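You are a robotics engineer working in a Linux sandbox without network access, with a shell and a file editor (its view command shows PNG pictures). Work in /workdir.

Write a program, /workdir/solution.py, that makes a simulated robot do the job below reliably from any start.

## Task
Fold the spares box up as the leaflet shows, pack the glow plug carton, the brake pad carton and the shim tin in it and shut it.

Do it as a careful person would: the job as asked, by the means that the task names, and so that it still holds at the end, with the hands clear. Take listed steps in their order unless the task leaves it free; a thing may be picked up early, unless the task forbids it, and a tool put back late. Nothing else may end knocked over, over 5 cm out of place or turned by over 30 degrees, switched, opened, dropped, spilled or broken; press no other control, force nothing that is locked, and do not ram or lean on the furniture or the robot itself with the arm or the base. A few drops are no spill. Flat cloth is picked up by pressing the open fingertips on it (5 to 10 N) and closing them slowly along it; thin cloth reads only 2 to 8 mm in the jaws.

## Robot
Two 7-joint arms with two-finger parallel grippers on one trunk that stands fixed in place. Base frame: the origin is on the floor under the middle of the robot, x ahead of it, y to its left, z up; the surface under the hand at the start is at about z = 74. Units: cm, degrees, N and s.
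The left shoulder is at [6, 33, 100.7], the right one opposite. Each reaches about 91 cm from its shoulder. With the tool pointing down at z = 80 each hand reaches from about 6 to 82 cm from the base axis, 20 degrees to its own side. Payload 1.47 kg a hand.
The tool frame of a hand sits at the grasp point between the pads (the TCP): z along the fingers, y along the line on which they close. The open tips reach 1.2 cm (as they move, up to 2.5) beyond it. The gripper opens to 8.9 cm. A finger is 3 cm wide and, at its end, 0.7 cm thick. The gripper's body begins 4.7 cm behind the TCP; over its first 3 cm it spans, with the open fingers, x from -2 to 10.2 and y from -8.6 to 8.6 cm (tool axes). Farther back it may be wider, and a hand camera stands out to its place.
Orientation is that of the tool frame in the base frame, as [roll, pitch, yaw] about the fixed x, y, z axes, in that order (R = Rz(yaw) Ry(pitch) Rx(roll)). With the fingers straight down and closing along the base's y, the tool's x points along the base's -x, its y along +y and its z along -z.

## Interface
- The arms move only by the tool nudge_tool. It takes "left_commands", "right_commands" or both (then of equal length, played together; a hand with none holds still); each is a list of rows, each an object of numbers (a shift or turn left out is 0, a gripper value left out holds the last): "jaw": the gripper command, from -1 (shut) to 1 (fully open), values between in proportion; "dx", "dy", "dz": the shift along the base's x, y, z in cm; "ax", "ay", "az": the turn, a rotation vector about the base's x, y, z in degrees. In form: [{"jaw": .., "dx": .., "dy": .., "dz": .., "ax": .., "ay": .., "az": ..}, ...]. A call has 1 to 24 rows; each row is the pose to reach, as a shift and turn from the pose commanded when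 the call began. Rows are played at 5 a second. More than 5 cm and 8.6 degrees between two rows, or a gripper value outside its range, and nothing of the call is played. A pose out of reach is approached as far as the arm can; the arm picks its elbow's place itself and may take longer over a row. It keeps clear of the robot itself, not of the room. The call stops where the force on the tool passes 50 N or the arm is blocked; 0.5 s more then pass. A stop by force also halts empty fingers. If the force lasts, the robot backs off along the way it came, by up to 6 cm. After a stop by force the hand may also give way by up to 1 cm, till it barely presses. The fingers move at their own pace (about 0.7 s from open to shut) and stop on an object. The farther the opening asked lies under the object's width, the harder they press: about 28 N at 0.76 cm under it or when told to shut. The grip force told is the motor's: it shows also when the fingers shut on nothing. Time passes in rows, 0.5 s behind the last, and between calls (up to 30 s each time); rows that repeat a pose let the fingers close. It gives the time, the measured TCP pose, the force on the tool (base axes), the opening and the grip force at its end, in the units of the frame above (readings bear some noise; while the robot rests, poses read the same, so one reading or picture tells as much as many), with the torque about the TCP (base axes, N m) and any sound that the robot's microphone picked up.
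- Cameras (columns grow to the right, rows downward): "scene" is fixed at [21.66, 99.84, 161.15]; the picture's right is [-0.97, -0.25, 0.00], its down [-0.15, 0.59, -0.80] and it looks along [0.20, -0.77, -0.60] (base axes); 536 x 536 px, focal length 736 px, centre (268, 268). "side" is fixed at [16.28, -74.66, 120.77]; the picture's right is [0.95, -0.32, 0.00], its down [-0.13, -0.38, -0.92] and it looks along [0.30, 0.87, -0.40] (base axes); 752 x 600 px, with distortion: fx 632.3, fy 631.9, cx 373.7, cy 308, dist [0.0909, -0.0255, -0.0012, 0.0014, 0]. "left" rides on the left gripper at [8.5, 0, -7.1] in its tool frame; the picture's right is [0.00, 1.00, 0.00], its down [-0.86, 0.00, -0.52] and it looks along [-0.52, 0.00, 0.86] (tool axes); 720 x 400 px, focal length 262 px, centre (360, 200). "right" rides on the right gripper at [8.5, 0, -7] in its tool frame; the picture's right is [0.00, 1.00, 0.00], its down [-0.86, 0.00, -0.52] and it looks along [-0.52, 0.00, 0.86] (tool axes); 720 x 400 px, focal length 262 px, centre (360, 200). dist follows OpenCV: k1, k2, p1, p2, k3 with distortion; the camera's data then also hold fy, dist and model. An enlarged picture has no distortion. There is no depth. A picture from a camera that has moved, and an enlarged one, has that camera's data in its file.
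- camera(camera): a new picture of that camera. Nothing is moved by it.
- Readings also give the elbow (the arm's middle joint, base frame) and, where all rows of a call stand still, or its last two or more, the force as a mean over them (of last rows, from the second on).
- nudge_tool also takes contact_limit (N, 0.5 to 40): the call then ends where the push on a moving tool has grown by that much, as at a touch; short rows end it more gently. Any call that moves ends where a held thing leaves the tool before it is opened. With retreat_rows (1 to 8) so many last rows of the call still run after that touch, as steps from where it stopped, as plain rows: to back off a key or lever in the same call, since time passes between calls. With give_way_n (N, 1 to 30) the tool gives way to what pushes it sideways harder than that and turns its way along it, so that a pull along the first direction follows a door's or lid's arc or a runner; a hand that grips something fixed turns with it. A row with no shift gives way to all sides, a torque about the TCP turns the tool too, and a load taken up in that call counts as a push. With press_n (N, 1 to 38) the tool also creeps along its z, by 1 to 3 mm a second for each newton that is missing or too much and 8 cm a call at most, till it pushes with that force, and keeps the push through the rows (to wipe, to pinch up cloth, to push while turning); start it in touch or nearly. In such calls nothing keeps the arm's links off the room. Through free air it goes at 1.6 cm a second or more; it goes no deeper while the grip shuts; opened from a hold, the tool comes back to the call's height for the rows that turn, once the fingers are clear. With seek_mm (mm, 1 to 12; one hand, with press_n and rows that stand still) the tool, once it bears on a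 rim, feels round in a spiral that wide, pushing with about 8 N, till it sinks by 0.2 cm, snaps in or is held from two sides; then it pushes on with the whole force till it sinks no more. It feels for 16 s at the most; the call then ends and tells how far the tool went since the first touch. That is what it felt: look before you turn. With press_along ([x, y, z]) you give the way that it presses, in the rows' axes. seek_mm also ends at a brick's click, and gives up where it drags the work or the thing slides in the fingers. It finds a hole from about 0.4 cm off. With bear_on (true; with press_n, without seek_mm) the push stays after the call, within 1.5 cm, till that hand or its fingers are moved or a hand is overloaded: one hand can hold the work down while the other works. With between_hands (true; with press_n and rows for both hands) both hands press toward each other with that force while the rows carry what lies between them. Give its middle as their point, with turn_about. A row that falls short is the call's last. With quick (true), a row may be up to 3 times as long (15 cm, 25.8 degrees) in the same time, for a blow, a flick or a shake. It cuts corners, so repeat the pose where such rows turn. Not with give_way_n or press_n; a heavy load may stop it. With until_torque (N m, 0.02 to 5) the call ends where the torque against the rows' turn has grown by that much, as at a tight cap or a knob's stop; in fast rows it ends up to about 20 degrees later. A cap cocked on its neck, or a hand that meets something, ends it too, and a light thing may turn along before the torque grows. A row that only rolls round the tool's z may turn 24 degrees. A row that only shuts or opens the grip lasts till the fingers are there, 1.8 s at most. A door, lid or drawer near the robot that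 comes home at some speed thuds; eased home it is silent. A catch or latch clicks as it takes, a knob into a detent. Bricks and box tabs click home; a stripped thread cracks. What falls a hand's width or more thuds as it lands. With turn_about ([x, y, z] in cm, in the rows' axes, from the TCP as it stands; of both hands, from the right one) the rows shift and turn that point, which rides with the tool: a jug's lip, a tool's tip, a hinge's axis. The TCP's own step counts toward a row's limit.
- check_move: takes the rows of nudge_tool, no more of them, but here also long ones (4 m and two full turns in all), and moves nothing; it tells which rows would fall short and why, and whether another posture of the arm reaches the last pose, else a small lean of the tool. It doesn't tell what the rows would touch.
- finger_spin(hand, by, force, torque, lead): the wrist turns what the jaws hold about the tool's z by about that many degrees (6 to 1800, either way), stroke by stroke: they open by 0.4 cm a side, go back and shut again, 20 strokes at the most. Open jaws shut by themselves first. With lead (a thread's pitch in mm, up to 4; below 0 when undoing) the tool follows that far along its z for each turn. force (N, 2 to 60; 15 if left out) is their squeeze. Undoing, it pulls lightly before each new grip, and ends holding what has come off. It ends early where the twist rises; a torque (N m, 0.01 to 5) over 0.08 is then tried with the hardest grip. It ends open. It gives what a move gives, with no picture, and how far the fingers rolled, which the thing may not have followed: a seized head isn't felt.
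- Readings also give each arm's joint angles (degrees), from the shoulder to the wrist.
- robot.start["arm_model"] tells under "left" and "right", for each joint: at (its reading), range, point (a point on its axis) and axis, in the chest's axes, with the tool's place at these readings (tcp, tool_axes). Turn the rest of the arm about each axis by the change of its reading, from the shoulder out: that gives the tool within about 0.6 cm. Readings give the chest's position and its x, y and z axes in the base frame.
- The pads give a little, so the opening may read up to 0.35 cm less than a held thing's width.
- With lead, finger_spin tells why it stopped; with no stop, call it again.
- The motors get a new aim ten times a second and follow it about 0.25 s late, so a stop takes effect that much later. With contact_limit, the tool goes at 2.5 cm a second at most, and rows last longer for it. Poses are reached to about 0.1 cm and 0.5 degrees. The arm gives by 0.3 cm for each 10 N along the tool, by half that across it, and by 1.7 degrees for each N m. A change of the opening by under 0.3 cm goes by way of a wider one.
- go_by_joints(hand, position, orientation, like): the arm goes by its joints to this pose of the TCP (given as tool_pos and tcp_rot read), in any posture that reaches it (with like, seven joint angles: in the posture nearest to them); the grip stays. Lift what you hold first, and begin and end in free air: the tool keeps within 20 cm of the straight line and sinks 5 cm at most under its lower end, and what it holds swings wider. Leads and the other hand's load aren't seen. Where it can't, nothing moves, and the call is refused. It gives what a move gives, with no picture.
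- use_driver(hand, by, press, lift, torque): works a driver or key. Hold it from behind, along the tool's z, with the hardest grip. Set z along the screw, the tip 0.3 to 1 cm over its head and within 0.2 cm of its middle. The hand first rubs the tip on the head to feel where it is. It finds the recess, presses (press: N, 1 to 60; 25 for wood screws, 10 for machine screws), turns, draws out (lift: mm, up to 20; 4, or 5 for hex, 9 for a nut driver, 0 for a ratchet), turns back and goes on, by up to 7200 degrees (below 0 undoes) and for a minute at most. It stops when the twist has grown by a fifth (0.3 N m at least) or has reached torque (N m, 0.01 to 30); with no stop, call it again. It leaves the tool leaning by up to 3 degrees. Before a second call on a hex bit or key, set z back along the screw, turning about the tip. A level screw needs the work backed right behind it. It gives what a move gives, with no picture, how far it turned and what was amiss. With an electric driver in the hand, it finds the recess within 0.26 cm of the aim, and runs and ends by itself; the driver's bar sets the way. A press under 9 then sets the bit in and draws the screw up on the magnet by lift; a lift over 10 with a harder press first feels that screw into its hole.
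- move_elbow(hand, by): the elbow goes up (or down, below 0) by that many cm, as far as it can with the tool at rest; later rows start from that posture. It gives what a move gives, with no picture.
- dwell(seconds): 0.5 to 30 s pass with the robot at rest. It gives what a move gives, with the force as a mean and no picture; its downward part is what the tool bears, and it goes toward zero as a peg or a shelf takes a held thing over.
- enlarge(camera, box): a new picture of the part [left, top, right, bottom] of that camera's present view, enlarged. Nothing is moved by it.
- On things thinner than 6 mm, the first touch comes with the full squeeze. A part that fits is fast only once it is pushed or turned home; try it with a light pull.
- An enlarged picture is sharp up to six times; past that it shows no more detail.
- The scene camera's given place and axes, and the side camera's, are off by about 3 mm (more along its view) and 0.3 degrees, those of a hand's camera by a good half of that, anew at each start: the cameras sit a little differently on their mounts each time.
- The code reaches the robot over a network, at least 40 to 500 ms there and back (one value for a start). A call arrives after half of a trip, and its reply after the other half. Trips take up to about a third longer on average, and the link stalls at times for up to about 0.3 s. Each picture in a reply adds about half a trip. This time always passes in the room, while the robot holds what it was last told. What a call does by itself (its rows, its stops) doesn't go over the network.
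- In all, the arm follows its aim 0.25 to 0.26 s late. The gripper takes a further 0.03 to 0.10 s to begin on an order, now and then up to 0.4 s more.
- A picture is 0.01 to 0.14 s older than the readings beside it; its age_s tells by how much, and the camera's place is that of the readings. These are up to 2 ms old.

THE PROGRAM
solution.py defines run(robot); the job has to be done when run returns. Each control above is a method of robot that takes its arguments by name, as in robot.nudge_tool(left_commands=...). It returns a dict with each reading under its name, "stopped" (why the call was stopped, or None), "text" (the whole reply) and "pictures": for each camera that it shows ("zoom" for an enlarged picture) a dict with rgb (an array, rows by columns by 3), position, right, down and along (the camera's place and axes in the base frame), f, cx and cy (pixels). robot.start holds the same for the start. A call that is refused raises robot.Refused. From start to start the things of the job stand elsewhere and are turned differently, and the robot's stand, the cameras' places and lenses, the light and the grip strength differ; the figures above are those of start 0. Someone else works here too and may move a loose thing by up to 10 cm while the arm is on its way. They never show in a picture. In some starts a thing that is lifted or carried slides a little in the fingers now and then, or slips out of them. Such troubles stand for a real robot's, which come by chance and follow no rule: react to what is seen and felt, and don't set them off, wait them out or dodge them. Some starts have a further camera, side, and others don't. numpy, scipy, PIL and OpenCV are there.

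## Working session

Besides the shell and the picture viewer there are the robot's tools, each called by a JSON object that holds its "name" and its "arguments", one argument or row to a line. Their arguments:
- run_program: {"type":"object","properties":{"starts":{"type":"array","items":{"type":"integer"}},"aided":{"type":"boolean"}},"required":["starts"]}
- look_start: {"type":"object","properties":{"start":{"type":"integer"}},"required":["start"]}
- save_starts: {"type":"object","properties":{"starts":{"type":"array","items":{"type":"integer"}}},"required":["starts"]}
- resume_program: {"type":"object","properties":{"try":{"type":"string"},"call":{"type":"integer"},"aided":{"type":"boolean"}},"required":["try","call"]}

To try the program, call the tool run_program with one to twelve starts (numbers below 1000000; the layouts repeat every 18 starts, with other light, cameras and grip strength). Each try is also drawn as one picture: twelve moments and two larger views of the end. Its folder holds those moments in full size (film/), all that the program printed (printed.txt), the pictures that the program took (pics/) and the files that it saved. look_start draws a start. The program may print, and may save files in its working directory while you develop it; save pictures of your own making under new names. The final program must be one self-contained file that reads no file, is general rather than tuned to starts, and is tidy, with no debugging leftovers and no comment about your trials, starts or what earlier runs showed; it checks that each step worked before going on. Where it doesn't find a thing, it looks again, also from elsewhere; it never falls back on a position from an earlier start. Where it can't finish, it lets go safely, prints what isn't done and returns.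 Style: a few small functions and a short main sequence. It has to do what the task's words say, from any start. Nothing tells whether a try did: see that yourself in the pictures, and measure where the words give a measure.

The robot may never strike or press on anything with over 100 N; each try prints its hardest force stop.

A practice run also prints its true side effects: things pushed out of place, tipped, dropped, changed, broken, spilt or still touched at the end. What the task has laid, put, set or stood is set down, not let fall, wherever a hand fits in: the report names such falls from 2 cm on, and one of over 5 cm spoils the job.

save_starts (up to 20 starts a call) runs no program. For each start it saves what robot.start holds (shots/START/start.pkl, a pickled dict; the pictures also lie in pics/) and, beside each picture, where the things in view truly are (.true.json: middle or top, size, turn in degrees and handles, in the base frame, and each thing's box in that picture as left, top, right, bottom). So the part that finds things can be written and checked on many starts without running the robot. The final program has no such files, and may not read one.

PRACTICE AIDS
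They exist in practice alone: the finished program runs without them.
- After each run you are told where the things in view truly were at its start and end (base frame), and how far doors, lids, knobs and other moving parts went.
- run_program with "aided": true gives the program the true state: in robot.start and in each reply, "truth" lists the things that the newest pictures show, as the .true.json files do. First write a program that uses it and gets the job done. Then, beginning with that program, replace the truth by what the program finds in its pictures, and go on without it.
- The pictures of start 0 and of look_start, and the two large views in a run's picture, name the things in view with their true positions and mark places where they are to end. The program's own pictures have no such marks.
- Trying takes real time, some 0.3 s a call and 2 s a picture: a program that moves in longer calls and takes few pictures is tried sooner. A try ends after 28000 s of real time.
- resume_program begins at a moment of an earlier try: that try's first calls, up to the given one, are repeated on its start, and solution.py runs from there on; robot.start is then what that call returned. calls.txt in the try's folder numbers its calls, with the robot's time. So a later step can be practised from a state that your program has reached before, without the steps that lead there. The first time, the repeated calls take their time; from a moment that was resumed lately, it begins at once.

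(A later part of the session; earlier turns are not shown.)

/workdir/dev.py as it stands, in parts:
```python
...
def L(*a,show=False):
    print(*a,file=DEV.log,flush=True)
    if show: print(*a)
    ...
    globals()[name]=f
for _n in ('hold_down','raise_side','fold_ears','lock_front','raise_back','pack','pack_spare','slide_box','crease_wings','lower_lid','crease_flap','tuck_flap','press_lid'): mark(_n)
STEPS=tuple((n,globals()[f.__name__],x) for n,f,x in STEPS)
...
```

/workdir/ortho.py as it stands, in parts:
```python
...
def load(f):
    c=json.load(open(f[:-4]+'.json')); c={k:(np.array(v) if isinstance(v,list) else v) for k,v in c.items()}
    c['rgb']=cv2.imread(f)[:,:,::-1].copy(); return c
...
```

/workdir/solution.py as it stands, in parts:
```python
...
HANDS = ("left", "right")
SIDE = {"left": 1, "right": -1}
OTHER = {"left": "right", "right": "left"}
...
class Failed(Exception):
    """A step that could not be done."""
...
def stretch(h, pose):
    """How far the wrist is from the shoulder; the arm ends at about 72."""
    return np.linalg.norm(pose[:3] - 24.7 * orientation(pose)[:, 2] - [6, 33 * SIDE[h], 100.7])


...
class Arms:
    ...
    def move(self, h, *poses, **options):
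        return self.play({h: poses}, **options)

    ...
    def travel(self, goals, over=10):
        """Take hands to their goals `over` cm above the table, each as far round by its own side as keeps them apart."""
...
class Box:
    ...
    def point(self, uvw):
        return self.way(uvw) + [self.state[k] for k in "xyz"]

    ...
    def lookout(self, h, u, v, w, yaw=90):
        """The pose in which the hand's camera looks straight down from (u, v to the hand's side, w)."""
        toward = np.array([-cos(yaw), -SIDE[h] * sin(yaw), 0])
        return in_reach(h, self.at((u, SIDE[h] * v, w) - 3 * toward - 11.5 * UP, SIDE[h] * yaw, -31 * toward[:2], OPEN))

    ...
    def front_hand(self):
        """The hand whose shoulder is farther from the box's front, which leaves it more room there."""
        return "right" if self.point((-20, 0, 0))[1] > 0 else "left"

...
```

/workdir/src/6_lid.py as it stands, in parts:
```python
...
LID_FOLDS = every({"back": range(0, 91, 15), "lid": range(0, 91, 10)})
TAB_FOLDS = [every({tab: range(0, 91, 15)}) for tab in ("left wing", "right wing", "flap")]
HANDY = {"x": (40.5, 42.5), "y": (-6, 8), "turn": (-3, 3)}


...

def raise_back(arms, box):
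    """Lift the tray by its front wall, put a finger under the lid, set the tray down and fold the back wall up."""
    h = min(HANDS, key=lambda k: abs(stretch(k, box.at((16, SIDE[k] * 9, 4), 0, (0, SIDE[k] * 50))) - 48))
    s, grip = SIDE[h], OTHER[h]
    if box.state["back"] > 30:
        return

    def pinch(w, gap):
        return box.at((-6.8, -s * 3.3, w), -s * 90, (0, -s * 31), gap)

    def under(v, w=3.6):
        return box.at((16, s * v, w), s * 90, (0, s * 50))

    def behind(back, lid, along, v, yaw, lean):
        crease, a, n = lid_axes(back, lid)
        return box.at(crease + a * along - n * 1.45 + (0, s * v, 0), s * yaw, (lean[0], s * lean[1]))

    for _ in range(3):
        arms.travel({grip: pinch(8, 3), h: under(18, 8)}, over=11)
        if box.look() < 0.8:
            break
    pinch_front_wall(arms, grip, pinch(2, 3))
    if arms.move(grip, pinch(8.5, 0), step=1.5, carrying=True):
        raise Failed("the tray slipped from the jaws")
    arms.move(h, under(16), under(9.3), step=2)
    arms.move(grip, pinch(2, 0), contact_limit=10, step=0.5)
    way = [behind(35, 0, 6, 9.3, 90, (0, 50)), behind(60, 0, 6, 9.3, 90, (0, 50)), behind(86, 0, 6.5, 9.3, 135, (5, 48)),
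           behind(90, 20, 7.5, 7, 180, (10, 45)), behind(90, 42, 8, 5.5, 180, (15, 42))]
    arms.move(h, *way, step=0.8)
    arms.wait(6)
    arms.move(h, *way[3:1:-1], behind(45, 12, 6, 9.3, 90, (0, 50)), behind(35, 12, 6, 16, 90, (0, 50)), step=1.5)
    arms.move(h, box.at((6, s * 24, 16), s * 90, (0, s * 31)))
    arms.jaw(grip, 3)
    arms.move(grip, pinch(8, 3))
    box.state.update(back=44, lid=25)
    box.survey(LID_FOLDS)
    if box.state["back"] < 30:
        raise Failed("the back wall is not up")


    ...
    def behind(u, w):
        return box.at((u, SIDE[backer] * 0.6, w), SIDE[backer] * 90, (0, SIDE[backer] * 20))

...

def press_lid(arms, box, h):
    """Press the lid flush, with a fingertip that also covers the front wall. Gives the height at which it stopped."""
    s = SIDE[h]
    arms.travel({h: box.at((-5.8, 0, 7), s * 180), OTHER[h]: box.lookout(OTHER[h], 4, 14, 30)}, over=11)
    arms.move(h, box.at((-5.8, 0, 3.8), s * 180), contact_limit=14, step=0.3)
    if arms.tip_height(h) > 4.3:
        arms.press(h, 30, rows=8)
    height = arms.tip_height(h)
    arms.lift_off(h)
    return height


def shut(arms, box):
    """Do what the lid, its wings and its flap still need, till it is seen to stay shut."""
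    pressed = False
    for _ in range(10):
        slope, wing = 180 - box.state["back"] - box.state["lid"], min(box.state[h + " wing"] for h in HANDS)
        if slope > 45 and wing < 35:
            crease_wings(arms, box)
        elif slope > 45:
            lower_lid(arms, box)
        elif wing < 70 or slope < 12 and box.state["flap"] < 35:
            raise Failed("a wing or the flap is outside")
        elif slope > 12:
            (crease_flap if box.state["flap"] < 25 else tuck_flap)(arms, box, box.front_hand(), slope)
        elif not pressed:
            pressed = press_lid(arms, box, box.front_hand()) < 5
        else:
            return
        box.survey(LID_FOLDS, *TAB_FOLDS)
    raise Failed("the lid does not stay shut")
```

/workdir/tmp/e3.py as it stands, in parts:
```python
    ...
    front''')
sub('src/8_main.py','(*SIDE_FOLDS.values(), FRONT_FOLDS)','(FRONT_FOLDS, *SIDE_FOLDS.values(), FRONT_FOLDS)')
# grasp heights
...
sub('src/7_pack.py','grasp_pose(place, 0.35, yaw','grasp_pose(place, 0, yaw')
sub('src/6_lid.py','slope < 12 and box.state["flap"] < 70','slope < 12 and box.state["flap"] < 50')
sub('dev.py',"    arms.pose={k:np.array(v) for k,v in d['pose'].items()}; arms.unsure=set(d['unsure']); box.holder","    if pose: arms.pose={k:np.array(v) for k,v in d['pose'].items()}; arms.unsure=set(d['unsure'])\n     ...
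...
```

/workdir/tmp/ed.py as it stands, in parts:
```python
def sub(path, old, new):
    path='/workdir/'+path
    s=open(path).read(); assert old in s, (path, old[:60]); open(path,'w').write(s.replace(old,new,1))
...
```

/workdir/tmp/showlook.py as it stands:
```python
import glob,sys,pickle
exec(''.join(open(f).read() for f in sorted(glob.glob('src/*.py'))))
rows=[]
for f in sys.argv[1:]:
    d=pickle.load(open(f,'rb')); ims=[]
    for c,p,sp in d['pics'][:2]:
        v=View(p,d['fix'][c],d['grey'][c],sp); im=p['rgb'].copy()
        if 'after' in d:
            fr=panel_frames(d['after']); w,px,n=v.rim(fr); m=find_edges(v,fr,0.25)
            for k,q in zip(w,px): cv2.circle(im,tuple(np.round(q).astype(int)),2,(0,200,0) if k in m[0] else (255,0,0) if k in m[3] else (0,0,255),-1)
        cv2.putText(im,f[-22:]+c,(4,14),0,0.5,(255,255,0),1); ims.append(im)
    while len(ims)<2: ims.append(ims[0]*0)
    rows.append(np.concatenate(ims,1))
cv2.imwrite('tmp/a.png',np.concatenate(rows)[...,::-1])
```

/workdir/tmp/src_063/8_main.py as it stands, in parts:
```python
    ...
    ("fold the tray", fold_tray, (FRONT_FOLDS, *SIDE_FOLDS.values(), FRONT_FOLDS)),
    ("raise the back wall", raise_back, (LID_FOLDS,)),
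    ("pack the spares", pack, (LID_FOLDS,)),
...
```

View /workdir/runs/065_start1061/film.png

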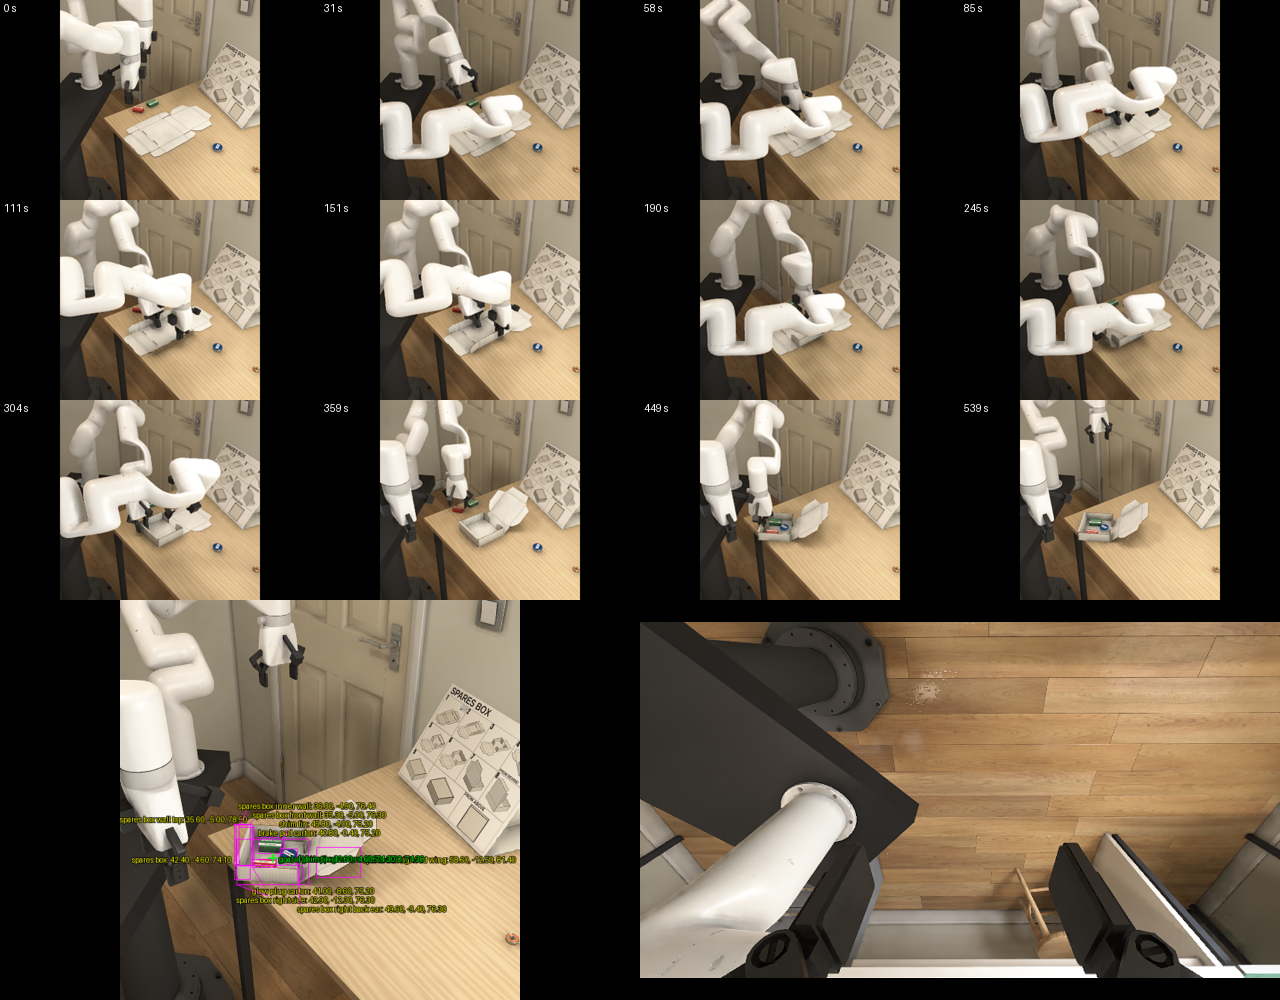

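```bash
cd /workdir && for d in runs/06[0345]_*; do n=$(basename $d); s=${n##*start}; echo -n "$n L$((s%18)) "; awk '/^== raise_back/{f=1;c=0} /^== pack /{f=0} f&&/ raise_back /{c++; if(c>=5&&c<=6) print}' $d/log.txt | sed -E 's/ +/ /g; s/[lr]j\([-0-9,]*\)//g; s/^[0-9]+ raise_back//; s/w[0-9.]+//g' | tr '\n' '|' | cut -c1-200; awk '/^== raise_back/{f=1} /^== pack /{f=0} f&&/LOOK.*BW/{print "     ",$4,$5}' $d/log.txt | head -1; done 2>&1 | paste - - | cut -c1-250
```

```text
060_start0 L0  l(15.8,9.5,3.8)F(0,3,-2) r(-6.8,-3.6,2.1)F(-0,-2,3) BW=26 LID=7 LW=5 box(42.3, -3.2, 2.0, 3) | l(6.4,7.3,12.0) r(-6.9,-3.5,2.0)F(-1,-1,3) IW=90 LID=14 LW=2 box(42.0, -3.0, 3.0, 1) |	      BW=44/46 LID=20/18
060_start1 L1  l(-6.8,3.4,2.0) LID=7 RW=5 box(42.2, 10.6, -28.0, 3) | r(6.4,-7.4,11.9)F(2,-0,-0) LID=15 RW=2 box(41.9, 10.5, -30.0, 1) |	      BW=45/46 LID=20/18
060_start10 L10  l(16.0,9.3,3.5)F(0,2,-3) r(-6.6,-3.5,2.0)F(0,-2,2) BW=25 LID=7 LW=5 box(56.6, -3.6, 33.0, 3) | l(6.4,7.4,11.8) LID=17 LW=2 box(56.3, -3.5, 34.0, 1) |	      BW=45/46 LID=20/20
060_start11 L11  l(-6.4,3.1,2.1)F(1,2,2) r(16.1,-9.4,3.4)F(-1,-2,-3) BW=23 LID=6 RW=5 box(36.4, 11.5, -3.0, 3) | l(-6.7,3.0,1.9)F(-3,0,0) r(6.5,-7.2,12.0)F(2,-1,-0) LID=16 RW=2 box(36.0, 11.3, -5.0, 2) |	      BW=45/47 LID=20/19
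060_start12 L12  l(-6.6,3.3,2.0)F(1,1,2) r(16.0,-9.4,3.4)F(-0,-2,-2) BW=22 LID=7 RW=5 box(37.9, 3.3, -29.0, 3) | r(6.6,-7.3,11.9)F(2,-1,-0) IW=95 LID=15 RW=2 box(37.6, 3.3, -31.0, 1) |	      BW=-1/-0 LID=1/0
060_start13 L13  l(16.2,9.1,3.7)F(-0,2,-1) r(-6.7,-3.5,2.1) BW=27 LID=8 LW=5 box(45.3, -3.0, 28.0, 3) | l(6.5,7.1,11.9)F(1,2,-0) LID=14 LW=2 box(45.0, -2.9, 30.0, 1) |	      BW=45/46 LID=19/18
060_start14 L14  l(16.1,9.1,3.7)F(-0,2,-1) r(-6.8,-3.5,2.2)F(-2,-2,6) BW=26 LID=8 LW=5 box(40.8, 1.5, 14.0, 3) | l(6.4,7.2,11.9) r(-6.9,-3.5,2.2)F(0,-0,4) LID=14 LW=2 box(40.4, 1.7, 16.0, 2) |	      BW=45/46 LID=19/18
060_start15 L15  l(16.0,9.2,3.3)F(-0,2,-2) r(-6.9,-3.2,2.2) BW=24 LID=8 LW=5 box(42.8, -8.5, 0.0, 3) | l(6.5,7.2,11.6) LID=13 LW=2 box(42.6, -8.4, 2.0, 1) |	      BW=45/46 LID=18/19
060_start16 L16  l(-6.7,3.3,2.0) BW=25 LID=7 RW=5 box(49.6, -8.5, 1.0, 3) | l(-6.8,3.3,2.0)F(-3,1,2) r(6.6,-7.3,11.9)F(2,-1,1) LID=14 RW=2 box(49.4, -8.7, 0.0, 1) |	      BW=46/47 LID=19/19
060_start4 L4  l(16.1,9.3,3.7)F(1,2,-3) r(-6.7,-3.4,2.1)F(0,-2,2) BW=26 LID=7 LW=5 box(50.0, 3.0, 16.0, 3) | l(6.5,7.3,12.0)F(2,0,-1) IW=91 LID=15 LW=2 box(49.8, 3.1, 17.0, 2) |	      BW=45/46 LID=19/19
060_start8 L8  l(-6.7,3.2,2.1)F(-1,2,3) r(16.2,-9.2,3.5)F(-0,-2,-2) BW=27 LID=8 RW=5 box(43.9, -0.4, -30.0, 2) | l(-6.8,3.2,2.1)F(-2,0,2) r(6.6,-7.2,11.9)F(3,-1,-0) LID=14 RW=2 box(43.6, -0.3, -31.0, 1) |	      BW=45/46 LID=19/18
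060_start9 L9  l(-6.7,3.4,2.0)F(0,2,2) LID=7 RW=5 box(44.6, -1.3, -16.0, 2) | r(6.3,-7.5,11.8) LID=16 RW=2 box(44.3, -1.4, -17.0, 1) |	      BW=45/46 LID=19/19
063_start1008 L0  l(16.0,9.5,3.6)F(-1,1,-2) r(-6.8,-3.3,2.2) BW=25 LID=7 LW=5 box(42.6, -3.4, 3.0, 3) | l(6.5,7.5,11.8) r(-6.9,-3.3,2.1)F(-2,-1,1) LB=90 LID=14 LW=2 box(42.4, -3.2, 4.0, 1) |	      BW=44/46 LID=20/19
063_start1009 L1  l(-6.8,3.2,2.3) BW=22 LID=8 RW=5 box(41.4, 9.2, -28.0, 5) STOP:row 13 (left hand): the force on the tool changed by as much as | l(-6.9,3.2,2.2)F(-2,1,1) r(6.6,-7.2,12.1) LID=14 RW=2 box(41.1, 9.2, -	      BW=44/45 LID=19/18
063_start1010 L2  l(-6.8,3.4,2.1)F(0,2,2) r(15.8,-9.3,3.8)F(0,-2,-2) BW=28 LID=7 RW=5 box(44.1, -7.7, -20.0, 3) | r(6.3,-7.3,12.0)F(2,-1,-0) IW=92 LID=15 RW=2 box(43.8, -7.8, -21.0, 1) |	      BW=44/46 LID=20/18
063_start1011 L3  r(-6.7,-3.4,2.2) BW=22 LID=7 LW=5 box(45.4, -7.2, 6.0, 3) | l(6.5,7.5,11.6)F(2,1,1) r(-6.8,-3.4,2.0)F(-2,-1,-1) LID=16 LW=2 box(45.2, -7.1, 7.0, 2) |	      BW=45/47 LID=21/20
063_start1012 L4  l(16.0,9.3,3.3)F(-0,2,-3) r(-6.8,-3.2,2.0)F(-1,-2,3) BW=25 LID=7 LW=5 box(49.9, 2.8, 16.0, 2) | l(6.5,7.4,11.6) LB=91 LID=15 LW=2 box(49.6, 2.9, 17.0, 1) |	      BW=45/46 LID=20/19
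063_start1013 L5  l(16.1,9.4,3.6)F(0,2,-1) r(-6.7,-3.6,2.1)F(1,-2,1) BW=25 LID=8 LW=5 box(39.3, -3.5, 0.0, 3) | l(6.6,7.4,11.9)F(2,1,-0) LID=13 LW=2 box(39.1, -3.3, 1.0, 1) |	      BW=45/46 LID=19/18
063_start1014 L6  l(-6.9,3.2,2.0)F(-0,1,2) BW=26 LID=7 RW=5 box(40.5, 2.4, -22.0, 3) STOP:row 13 (left hand): the force on the tool changed by as much as | r(6.3,-7.1,11.8) LID=16 RW=2 box(40.3, 2.4, -24.0, 2) |	      BW=45/46 LID=20/19
063_start1015 L7  l(-6.8,3.3,2.2)F(-0,2,2) BW=25 LID=7 RW=5 box(43.0, -7.9, -15.0, 3) | r(6.4,-7.3,11.9)F(2,-1,0) LID=14 RW=2 box(42.7, -7.9, -16.0, 2) |	      BW=44/46 LID=19/19
063_start1018 L10  l(16.2,9.4,3.7)F(0,3,-1) r(-6.9,-3.4,2.1) BW=25 LID=8 LW=5 box(56.0, -4.0, 33.0, 3) | l(6.5,7.5,11.8)F(2,1,-0) LID=14 LW=2 box(55.8, -3.9, 35.0, 1) |	      BW=45/46 LID=19/18
063_start1019 L11  l(-6.6,3.3,2.2)F(2,1,2) r(15.9,-9.3,3.4)F(-1,-1,-3) WT=90 BW=23 LID=6 RW=5 box(39.8, 12.7, -4.0, 3) | l(-6.8,3.3,2.1)F(-3,0,-0) r(6.4,-7.2,11.8) LID=16 RW=2 box(39.4, 12.5, -6.0, 2) |	      BW=45/46 LID=21/20
063_start1020 L12  l(-6.5,3.5,1.9)F(1,1,2) r(15.9,-9.4,3.5)F(-1,-2,-2) BW=24 LID=6 RW=5 box(38.3, 3.5, -29.0, 3) | r(6.3,-7.5,11.9) LID=17 RW=2 box(38.0, 3.4, -30.0, 2) |	      BW=45/46 LID=21/20
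063_start1025 L17  l(16.0,9.2,3.6)F(-0,2,-2) r(-6.8,-3.3,2.3)F(-2,-2,1) BW=25 LID=7 LW=5 box(54.0, -4.6, 44.0, 3) | l(6.3,7.2,11.9) LID=16 LW=2 box(53.7, -4.5, 46.0, 1) |	      BW=44/46 LID=20/19
064_start1027 L1  l(-6.6,3.3,1.9) r(16.3,-9.4,3.6)F(0,-2,-2) WT=90 BW=26 LID=8 RW=5 box(42.1, 13.7, -30.0, 3) STOP:row 13 (left hand): the force on the tool changed by as much as | r(6.6,-7.4,11.9) LID=14 RW=2 box(41.	      BW=44/46 LID=20/18
064_start1029 L3  r(-6.8,-3.2,2.1) BW=25 LID=8 LW=5 box(45.2, -7.2, 6.0, 3) | l(6.6,7.5,11.9) IW=91 LID=13 LW=2 box(44.9, -7.0, 7.0, 2) |	      BW=44/46 LID=19/18
064_start1031 L5  l(16.0,9.3,3.7)F(1,1,-3) r(-6.7,-3.4,2.1) BW=24 LID=7 LW=5 box(39.3, -3.7, -1.0, 3) | l(6.3,7.4,11.9) LID=16 LW=2 box(39.0, -3.3, 1.0, 2) |	      BW=45/46 LID=21/20
064_start1034 L8  l(-6.8,3.4,2.0)F(-0,2,1) BW=27 LID=8 RW=5 box(44.1, -0.2, -30.0, 2) | r(6.6,-7.3,11.9) IW=92 LID=14 RW=2 box(43.9, -0.3, -32.0, 1) |	      BW=44/45 LID=18/18
064_start1035 L9  l(-6.7,3.2,2.3)F(0,2,3) r(15.7,-9.4,3.4)F(-1,-1,-3) BW=24 LID=6 RW=5 box(44.9, -1.9, -15.0, 4) | r(6.3,-7.4,11.8)F(2,-2,1) LID=16 RW=2 box(44.6, -2.0, -17.0, 2) |	      BW=46/47 LID=20/20
064_start1037 L11  l(-6.8,3.4,2.4)F(1,1,4) BW=18 LID=7 RW=5 box(39.7, 12.7, -4.0, 5) | l(-7.0,3.4,2.3)F(-1,1,9) r(6.5,-7.3,12.0)F(3,-1,-0) LID=15 RW=2 box(39.4, 12.5, -5.0, 4) |	      BW=45/46 LID=20/20
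064_start1038 L12  l(-6.8,3.3,2.3)F(-0,1,2) r(16.1,-9.3,3.6)F(1,-2,-2) BW=26 LID=7 RW=5 box(37.9, 3.3, -30.0, 3) | l(-6.8,3.3,2.1)F(-2,1,0) r(6.6,-7.2,11.8)F(2,-1,-0) IW=92 LID=13 RW=2 box(37.6, 3.3, -31.0, 2) |	      BW=-1/-0 LID=1/0
064_start1039 L13  l(16.1,9.4,3.6)F(0,2,-2) r(-6.7,-3.3,2.0) BW=25 LID=7 LW=5 box(45.4, -2.9, 28.0, 3) | l(6.4,7.3,11.9) r(-6.8,-3.3,1.9)F(-2,-2,-0) LID=16 LW=2 box(45.2, -2.9, 30.0, 1) |	      BW=44/46 LID=20/19
064_start1040 L14  r(-6.8,-3.3,2.0)F(-0,-2,1) BW=27 LID=8 LW=5 box(41.0, 1.9, 16.0, 3) | l(6.5,7.3,11.8)F(2,1,-0) LID=14 LW=2 box(40.7, 2.0, 17.0, 1) |	      BW=44/46 LID=20/19
064_start1041 L15  l(16.0,9.3,3.6)F(-0,2,-2) r(-6.7,-3.3,2.1)F(-0,-3,2) BW=26 LID=7 LW=5 box(42.7, -8.2, 1.0, 3) | l(6.5,7.3,11.8) r(-6.8,-3.3,2.0)F(-2,-1,0) LID=15 LW=2 box(42.5, -8.1, 3.0, 2) |	      BW=45/46 LID=19/19
064_start1042 L16  l(-6.8,3.3,2.1)F(0,2,2) BW=27 LID=8 RW=5 box(49.4, -8.4, 1.0, 2) | l(-6.9,3.3,2.0)F(-2,1,-2) r(6.4,-7.4,11.8) RB=90 IW=91 LID=15 RW=2 box(49.2, -8.5, 0.0, 1) |	      BW=45/46 LID=19/19
064_start1043 L17  l(16.1,9.4,3.6)F(-0,1,-2) r(-6.7,-3.3,1.9)F(1,-2,2) LID=8 LW=5 box(54.4, -4.3, 45.0, 2) | l(6.3,7.2,11.9) r(-6.8,-3.2,1.9)F(-1,0,4) LB=90 LID=15 LW=2 box(54.1, -4.3, 46.0, 1) |	      BW=45/46 LID=20/19
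065_start1042 L16  l(-6.7,3.4,2.0)F(1,1,2) BW=26 LID=7 RW=5 box(49.1, -8.4, 1.0, 2) | r(6.5,-7.4,11.8) LID=14 RW=2 box(48.8, -8.6, 0.0, 1) |	      BW=45/46 LID=19/18
065_start1044 L0  l(16.1,9.2,3.6)F(0,2,-2) r(-6.8,-3.4,2.2)F(-1,-2,1) BW=26 LID=8 LW=5 box(42.7, -3.1, 2.0, 3) | l(6.4,7.2,11.9)F(3,1,-0) LID=14 LW=2 box(42.4, -3.0, 4.0, 1) |	      BW=44/46 LID=19/18
065_start1045 L1  l(-6.7,3.4,2.1)F(-0,2,3) r(15.8,-9.2,3.4)F(-0,-3,-2) BW=25 LID=6 RW=5 box(42.5, 13.5, -27.0, 3) | r(6.4,-7.2,11.8)F(3,-0,0) LID=16 RW=2 box(42.1, 13.4, -29.0, 2) |	      BW=45/46 LID=21/20
065_start1046 L2  l(-6.7,3.3,2.2)F(-1,2,4) r(16.0,-9.4,3.6)F(-0,-1,-3) BW=26 LID=7 RW=5 box(44.5, -7.9, -19.0, 3) | r(6.4,-7.4,11.9) LID=14 RW=2 box(44.1, -8.0, -21.0, 1) |	      BW=45/46 LID=20/19
065_start1048 L4  l(16.1,9.2,3.7)F(1,2,-2) r(-6.7,-3.4,2.0)F(-1,-2,3) BW=28 LID=8 LW=5 box(49.6, 2.7, 17.0, 2) | l(6.4,7.2,11.9)F(2,-0,-1) LID=15 LW=2 box(49.3, 2.9, 18.0, 1) |	      BW=44/46 LID=19/18
065_start1050 L6  l(-6.8,3.5,2.3)F(1,2,1) r(16.0,-9.4,3.5)F(0,-3,-1) BW=24 LID=7 RW=5 box(40.5, 2.2, -21.0, 3) | r(6.4,-7.2,11.9)F(2,-1,0) IW=92 LID=15 RW=2 box(40.2, 2.2, -23.0, 2) |	      BW=45/46 LID=20/19
065_start1054 L10  l(16.0,9.3,3.6)F(1,2,-2) r(-6.7,-3.4,2.2)F(0,-3,2) BW=27 LID=7 LW=5 box(56.6, -3.9, 34.0, 3) | l(6.5,7.3,11.8)F(2,1,0) r(-6.8,-3.4,2.2)F(-3,-1,0) LID=15 LW=2 box(56.3, -3.9, 35.0, 1) |	      BW=45/46 LID=19/19
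065_start1055 L11  l(-6.4,3.3,2.3)F(1,2,1) r(15.9,-9.3,3.5)F(0,-1,-3) BW=25 LID=6 RW=5 box(40.8, 11.9, -4.0, 3) | r(6.4,-7.6,11.9)F(2,-0,1) LID=18 RW=2 box(40.4, 11.8, -6.0, 1) |	      BW=44/46 LID=20/20
065_start1056 L12  l(15.9,9.4,3.6)F(-1,2,-4) r(-6.4,-3.3,2.1)F(1,-0,3) BW=26 LID=6 LW=5 box(37.9, 2.8, -33.0, 3) | l(6.4,7.3,11.8)F(2,0,0) LID=15 LW=2 box(37.5, 3.2, -31.0, 1) |	      BW=45/46 LID=20/19
065_start1058 L14  l(15.9,9.2,3.5)F(0,2,-2) r(-6.7,-3.3,2.2)F(-0,-3,4) BW=27 LID=7 LW=5 box(41.0, 1.6, 14.0, 3) | l(6.2,7.3,11.7)F(3,0,-1) r(-6.8,-3.2,2.1)F(-2,-0,3) LB=90 LID=17 LW=2 box(40.7, 1.7, 16.0, 2) |	      BW=46/46 LID=20/20
065_start1060 L16  l(-6.8,3.4,2.0)F(-0,2,2) r(16.0,-9.4,3.7)F(0,-2,-2) BW=26 LID=7 RW=5 box(49.6, -8.5, 1.0, 3) | r(6.4,-7.4,11.9)F(2,-0,-0) LID=15 RW=2 box(49.4, -8.7, 0.0, 2) |	      BW=45/46 LID=20/19
065_start1061 L17  r(-6.6,-3.3,2.2)F(-0,-1,3) BW=25 LID=6 LW=5 box(54.0, -4.3, 44.0, 4) STOP:row 13 (right hand): the force on the tool changed by as much as| l(6.5,7.9,11.9)F(3,10,2) r(-6.5,-4.0,2.5)F(-3,-8,6) LID=9 L	      BW=39/41 LID=1/-1
```

```bash
cd /workdir && ls runs/064_start1043/ runs/064_start1043/film | head -80; grep -n "LOOK" runs/064_start1043/log.txt | tail -2; python3 tmp/showlook.py runs/064_start1043/$(ls runs/064_start1043 | grep look | tail -1)
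```

```text
runs/064_start1043/:
calls.txt
film
film.png
log.txt
look01.pkl
look02.pkl
look03.pkl
look04.pkl
look05.pkl
look06.pkl
look07.pkl
look08.pkl
look09.pkl
look10.pkl
look11.pkl
look12.pkl
look13.pkl
look14.pkl
look15.pkl
look16.pkl
look17.pkl
look18.pkl
look19.pkl
look20.pkl
look21.pkl
look22.pkl
look23.pkl
mark008_hold_down.pkl
mark018_raise_side.pkl
mark035_hold_down.pkl
mark046_raise_side.pkl
mark064_fold_ears.pkl
mark077_hold_down.pkl
mark088_fold_ears.pkl
mark101_lock_front.pkl
mark148_raise_back.pkl
mark167_pack.pkl
mark167_pack_spare.pkl
mark180_pack_spare.pkl
mark193_pack_spare.pkl
mark208_bring_round.pkl
mark217_crease_wings.pkl
mark229_lower_lid.pkl
mark242_crease_flap.pkl
mark253_tuck_flap.pkl
mark265_press_lid.pkl
pics
printed.txt
solution.py
spot170.pkl
spot183.pkl
spot197.pkl

runs/064_start1043/film:
00_0s.png
01_32s.png
02_58s.png
03_90s.png
04_114s.png
05_155s.png
06_198s.png
07_253s.png
08_317s.png
09_396s.png
10_493s.png
11_581s.png
268:265 LOOK22 err(-0.17,-0.05,-0.1) BW=86/90 LID=89/86 LW=90/87 RW=90/87 FL=65/93 agree [1.0, 1.0] 0.7s
275:272 LOOK23 err(-0.12,-0.00,-0.3) BW=84/89 LID=95/92 LW=90/87 RW=90/87 FL=55/88 agree [1.0, 1.0] 0.9s
```

View /workdir/tmp/a.png

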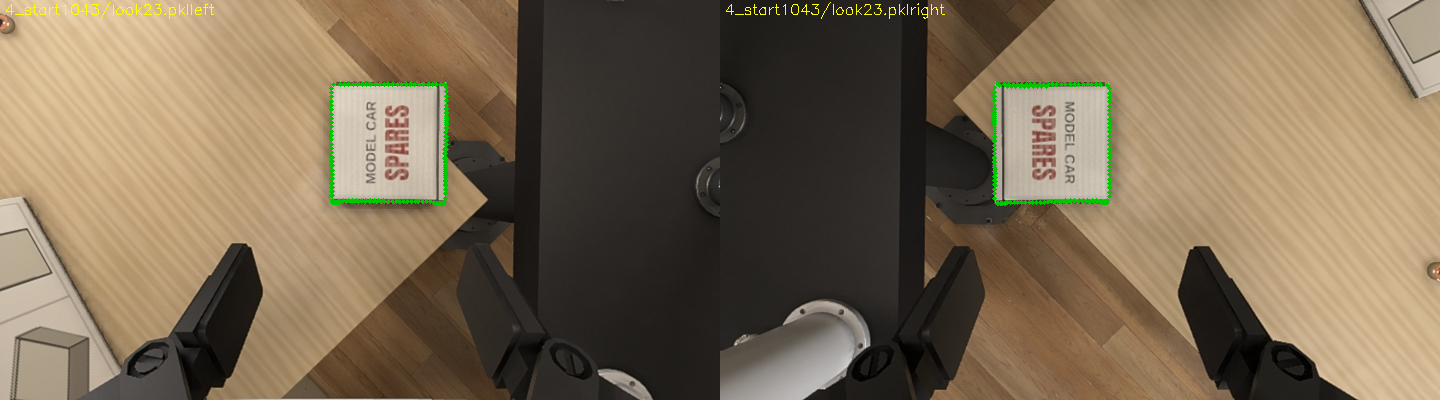

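```bash
cd /workdir && cat > tmp/lastlooks.py <<'E'
import sys,glob,pickle,numpy as np,cv2
ims={}
for d in sorted(glob.glob(sys.argv[1])):
    s=int(d.split('start')[1]); L=sorted(glob.glob(d+'/look*.pkl'))
    if not L or 'packed and shut' not in open(d+'/log.txt').read(): continue
    p=pickle.load(open(L[-1],'rb')); im=p['pics'][0][1]['rgb'][:320,150:600].copy()
    cv2.putText(im,f"L{s%18} {d[5:8]} x{p['after']['x']:.0f} y{p['after']['y']:.0f}",(5,25),0,0.8,(255,255,0),2); ims[s%18]=cv2.resize(im,(300,213))
rows=[np.hstack([ims.get(r*6+c,np.zeros((213,300,3),np.uint8)) for c in range(6)]) for r in range(3)]
cv2.imwrite('tmp/a.png',np.vstack(rows)[...,::-1])
E
python3 tmp/lastlooks.py 'runs/06[345]_*'
```

```text
(no output)
```

View /workdir/tmp/a.png

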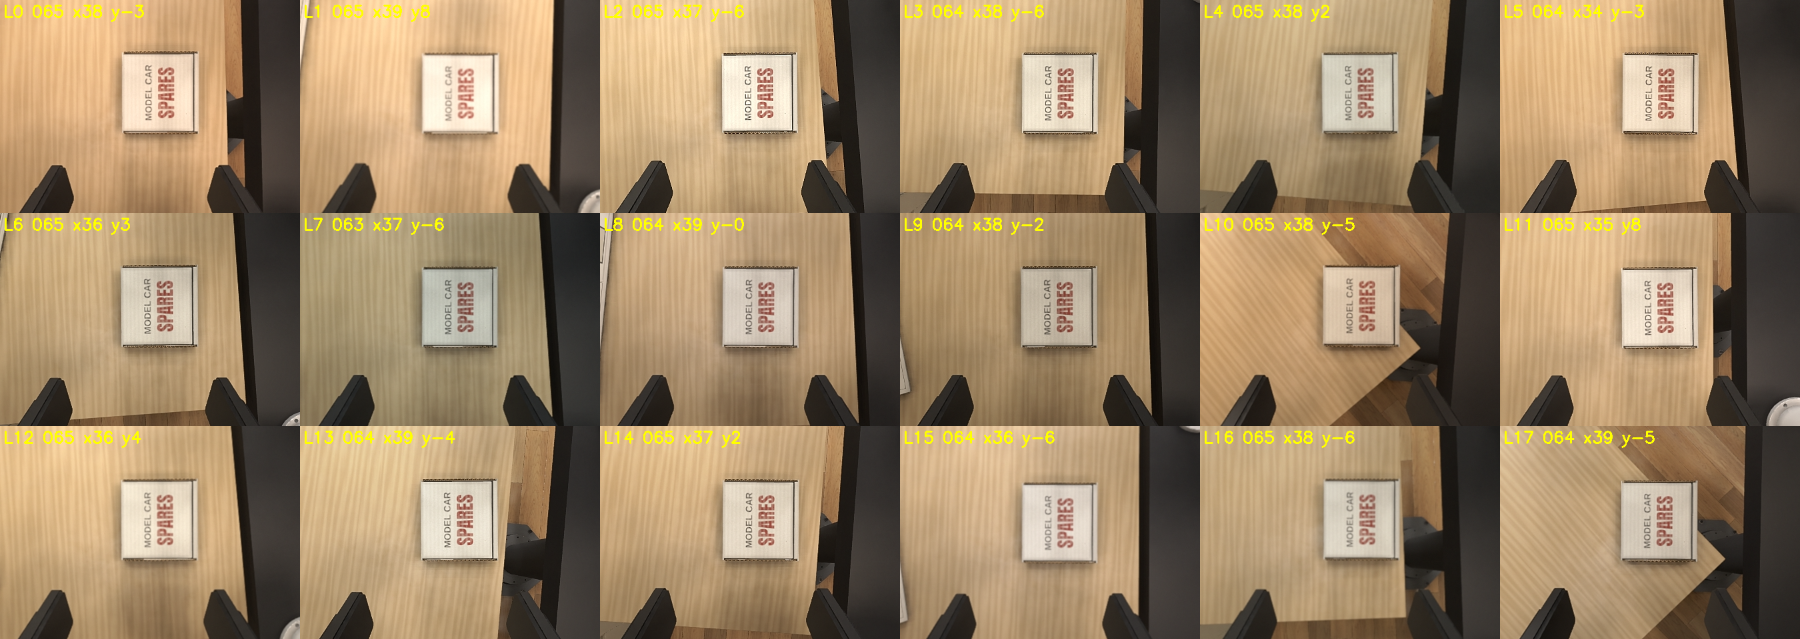

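```bash
cd /workdir && cp -r src tmp/src_065 && python3 - <<'E'
import sys; sys.path.insert(0,'/workdir/tmp')
from ed import sub
p='src/6_lid.py'
sub(p,'''HANDY = {"x": (40.5, 42.5), "y": (-6, 8), "turn": (-3, 3)}
''','''HANDY = {"x": (41, 42.5), "y": (0, 3), "turn": (-3, 3)}
WELL_BACK = 46
''')
sub(p,'''def raise_back(arms, box):
    """Lift the tray by its front wall, put a finger under the lid, set the tray down and fold the back wall up."""
    h = min(HANDS, key=lambda k: abs(stretch(k, box.at((16, SIDE[k] * 9, 4), 0, (0, SIDE[k] * 50))) - 48))
    s, grip = SIDE[h], OTHER[h]
    if box.state["back"] > 30:
        return
''','''def lid_raised(box):
    return box.state["back"] > 30 and box.state["lid"] > 10


def raise_back(arms, box):
    """Lift the tray by its front wall, put a finger under the lid, set the tray down, and fold the back wall up and the lid in."""
    h = min(HANDS, key=lambda k: abs(stretch(k, box.at((16, SIDE[k] * 9, 4), 0, (0, SIDE[k] * 50))) - 48))
    s, grip = SIDE[h], OTHER[h]
    inside = 8.8 if box.state[h + " wing"] < 25 else 5.5
    if lid_raised(box):
        return
''')
sub(p,'''    if arms.move(grip, pinch(8.5, 0), step=1.5, carrying=True):
        raise Failed("the tray slipped from the jaws")
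    arms.move(h, under(16), under(9.3), step=2)
    arms.move(grip, pinch(2, 0), contact_limit=10, step=0.5)
    way = [behind(35, 0, 6, 9.3, 90, (0, 50)), behind(60, 0, 6, 9.3, 90, (0, 50)), behind(86, 0, 6.5, 9.3, 135, (5, 48)),
           behind(90, 20, 7.5, 7, 180, (10, 45)), behind(90, 42, 8, 5.5, 180, (15, 42))]
''','''    if box.state["back"] < 30 and arms.move(grip, pinch(8.5, 0), step=1.5, carrying=True):
        raise Failed("the tray slipped from the jaws")
    arms.move(h, under(16), under(inside + 0.5), step=2)
    arms.move(grip, pinch(2, 0), contact_limit=10, step=0.5)
    way = [behind(35, 0, 6, inside, 90, (0, 50)), behind(60, 0, 6, inside, 90, (0, 50)), behind(86, 0, 6.5, inside, 135, (5, 48)),
           behind(90, 20, 7.5, min(inside, 7), 180, (10, 45)), behind(90, 42, 8, 5.5, 180, (15, 42))]
''')
sub(p,'''    if box.state["back"] < 30:
        raise Failed("the back wall is not up")
''','''    if not lid_raised(box):
        raise Failed("the back wall and the lid are not up")
''')
sub(p,'''def press_lid(arms, box, h):''','''def push_back(arms, box, h):
    """Push the box back from the table's edge, with both fingers on its front wall."""
    def at(u, w):
        return box.at((u, 0, w), SIDE[h] * 180, gap=6, off=(1.55, 0, 0))

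    by = WELL_BACK - box.state["x"]
    arms.travel({h: at(-8.8, 7), OTHER[h]: box.lookout(OTHER[h], 8, 16, 32)}, over=14)
    arms.move(h, at(-8.8, 2), at(by - 7.3, 2), at(by - 8.8, 2), at(by - 8.8, 7), step=0.8)
    box.state.update(zip("xy", box.point((by, 0, 0))))


def press_lid(arms, box, h):''')
sub(p,'''        elif not pressed:
''','''        elif box.state["x"] < WELL_BACK - 2:
            push_back(arms, box, box.front_hand())
        elif not pressed:
''')
sub('src/8_main.py','''("raise the back wall", raise_back, (LID_FOLDS,)),''','''("raise the back wall", raise_back, (LID_FOLDS, *TAB_FOLDS)),''')
sub('dev.py',"'tuck_flap','press_lid')","'tuck_flap','push_back','press_lid')")
E
cat mkexp.py; ./mkexp.py runs/065_start1061/mark165_pack.pkl True 'box.survey(LID_FOLDS,*TAB_FOLDS); [attempt(arms,box,*s[1:]) for s in STEPS[2:]]'; tail -8 solution.py | cut -c1-200; sed -n '160,168p' runs/065_start1061/calls.txt | cut -c1-100
```

```text
#!/usr/bin/env python3
# mkexp.py markfile usepose 'code' : build solution.py with an experiment that restores a mark and runs code
import sys,pickle,numpy as np,subprocess
d=pickle.load(open(sys.argv[1],'rb'))
def conv(x):
    if isinstance(x,dict): return {k:conv(v) for k,v in x.items()}
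    if isinstance(x,(np.ndarray,np.generic)): return x.tolist()
    if isinstance(x,set): return list(x)
    return x
code='\n'.join('    '+l for l in sys.argv[3].split('\n'))
open('/workdir/exp.py','w').write(f"def experiment(robot):\n    arms,box=restore(robot,{conv(d)!r},{sys.argv[2]})\n{code}\n")
subprocess.run(['/workdir/build.sh','dev','exp.py'])
def run(robot):
    t0=time.time()
    try: (globals().get('experiment') or _run)(Spy(robot))
    except Exception: L(traceback.format_exc()[-700:],show=True)
    L(f'END real {time.time()-t0:.0f}s',' '.join(f'{k}={v:.0f}' for k,v in DEV.last.items()),show=True)
def experiment(robot):
    arms,box=restore(robot,{'state': {'base': 90, 'front': 90, 'top': 90, 'inner': 90, 'back': 39.296967396235594, 'lid': 1.324992332447171, 'flap': 0.0, 'left side': 90, 'left front ear': 90, 'left b
    box.survey(LID_FOLDS,*TAB_FOLDS); [attempt(arms,box,*s[1:]) for s in STEPS[2:]]
160 343.2 s nudge_tool
161 344.6 s nudge_tool
162 345.6 s nudge_tool
163 348.2 s nudge_tool
164 348.2 s camera
165 348.5 s camera
166 354.3 s nudge_tool
167 358.3 s nudge_tool
168 358.4 s camera
```

{"name": "resume_program", "arguments": {
  "try": "065_start1061",
  "call": 165,
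  "aided": true
}}

```text
start 1061: the program ran to its end; ended at 649 s after 141 calls; force stops 0; side effects: none; picture: runs/066_start1061/film.png
truly, at the start (base frame, cm): spares box middle [53.9, -4.4, 74.1], turned -43.0 degrees; glow plug carton middle [39.6, 10.8, 74.9], turned 172.0 degrees; spares box inside top [54.0, -4.2, 74.3], turned -43.0 degrees; brake pad carton middle [45.8, 17.5, 74.9], turned 50.0 degrees; shim tin middle [79.5, -11.9, 74.9], turned 71.0 degrees; spares box inner wall middle [44.2, -14.8, 74.1], turned to 0.0 degrees (shut 90.0, open 0.0); spares box wall top middle [45.8, -13.0, 74.1], turned to -0.0 degrees (shut 90.0, open 0.0); spares box front wall middle [47.5, -11.2, 74.1], turned to -0.0 degrees (shut 90.0, open 0.0); spares box left front ear middle [40.2, -4.6, 74.1], turned to -0.0 degrees (shut 90.0, open 0.0); spares box right front ear middle [54.6, -18.0, 74.1], turned to -0.0 degrees (shut 90.0, open 0.0); spares box left side middle [46.7, 2.3, 74.1], turned to 0.0 degrees (shut 90.0, open 0.0); spares box right side middle [61.1, -11.1, 74.1], turned to 0.0 degrees (shut 90.0, open 0.0); spares box left back ear middle [53.1, 9.1, 74.1], turned to 0.0 degrees (shut 90.0, open 0.0); spares box left lid wing middle [60.0, 15.1, 74.1], turned to 0.0 degrees (shut 90.0, open 0.0); spares box back wall middle [60.3, 2.5, 74.1], turned to -0.0 degrees (shut 90.0, open 0.0); spares box right back ear middle [67.4, -4.3, 74.1], turned to 0.0 degrees (shut 90.0, open 0.0)
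truly, at the end (base frame, cm): spares box middle [45.8, 0.1, 74.1], turned -90.0 degrees; glow plug carton middle [44.1, -3.7, 75.2], turned 179.0 degrees; spares box inside top [46.0, 0.1, 74.3], turned -90.0 degrees; brake pad carton middle [44.1, 4.4, 75.2], turned -1.0 degrees; shim tin middle [49.2, 0.3, 75.2], turned 146.0 degrees; spares box left lid wing middle [46.1, 7.4, 76.8], turned to 87.3 degrees (shut 90.0, open 0.0); spares box right lid wing middle [46.0, -7.2, 76.8], turned to 87.3 degrees (shut 90.0, open 0.0); spares box left side middle [45.8, 7.8, 76.3], turned to 89.2 degrees (shut 90.0, open 0.0); spares box right side middle [45.7, -7.6, 76.3], turned to 89.2 degrees (shut 90.0, open 0.0); spares box lid middle [46.3, 0.1, 78.4], turned to 91.2 degrees (shut 90.0, open 0.0); spares box left back ear middle [52.7, 5.3, 76.3], turned to 89.5 degrees (shut 90.0, open 0.0); spares box right back ear middle [52.6, -5.2, 76.3], turned to 89.5 degrees (shut 90.0, open 0.0); spares box wall top middle [38.9, 0.2, 78.5], turned to 89.9 degrees (shut 90.0, open 0.0); spares box back wall middle [53.0, 0.1, 76.3], turned to 89.2 degrees (shut 90.0, open 0.0); spares box left front ear middle [39.0, 5.1, 76.3], turned to 89.5 degrees (shut 90.0, open 0.0); spares box right front ear middle [38.9, -4.8, 76.3], turned to 89.5 degrees (shut 90.0, open 0.0)
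truly, parts that move: spares box inner wall turns from 90 (shut) to 0 (open) degrees: 0 at the start, 0 to 107.6 on the way, 90 at the end; spares box wall top turns from 90 (shut) to 0 (open) degrees: -0 at the start, -0 to 97.5 on the way, 89.9 at the end; spares box front wall turns from 90 (shut) to 0 (open) degrees: -0 at the start, -0.1 to 90.7 on the way, 89.3 at the end; spares box left front ear turns from 90 (shut) to 0 (open) degrees: -0 at the start, -20.9 to 163.8 on the way, 89.5 at the end; spares box right front ear turns from 90 (shut) to 0 (open) degrees: -0 at the start, -23.8 to 162.2 on the way, 89.5 at the end; spares box left side turns from 90 (shut) to 0 (open) degrees: 0 at the start, -0.1 to 143.4 on the way, 89.2 at the end; spares box right side turns from 90 (shut) to 0 (open) degrees: 0 at the start, 0 to 144.5 on the way, 89.2 at the end; spares box left back ear turns from 90 (shut) to 0 (open) degrees: 0 at the start, -20.9 to 164.1 on the way, 89.5 at the end
END real 335s LS=89 RS=89 RF=90 LB=90 RB=90 WT=89 IW=90 LW=87 LF=90 FW=89 BW=91 LID=91 RW=87 FL=89
```

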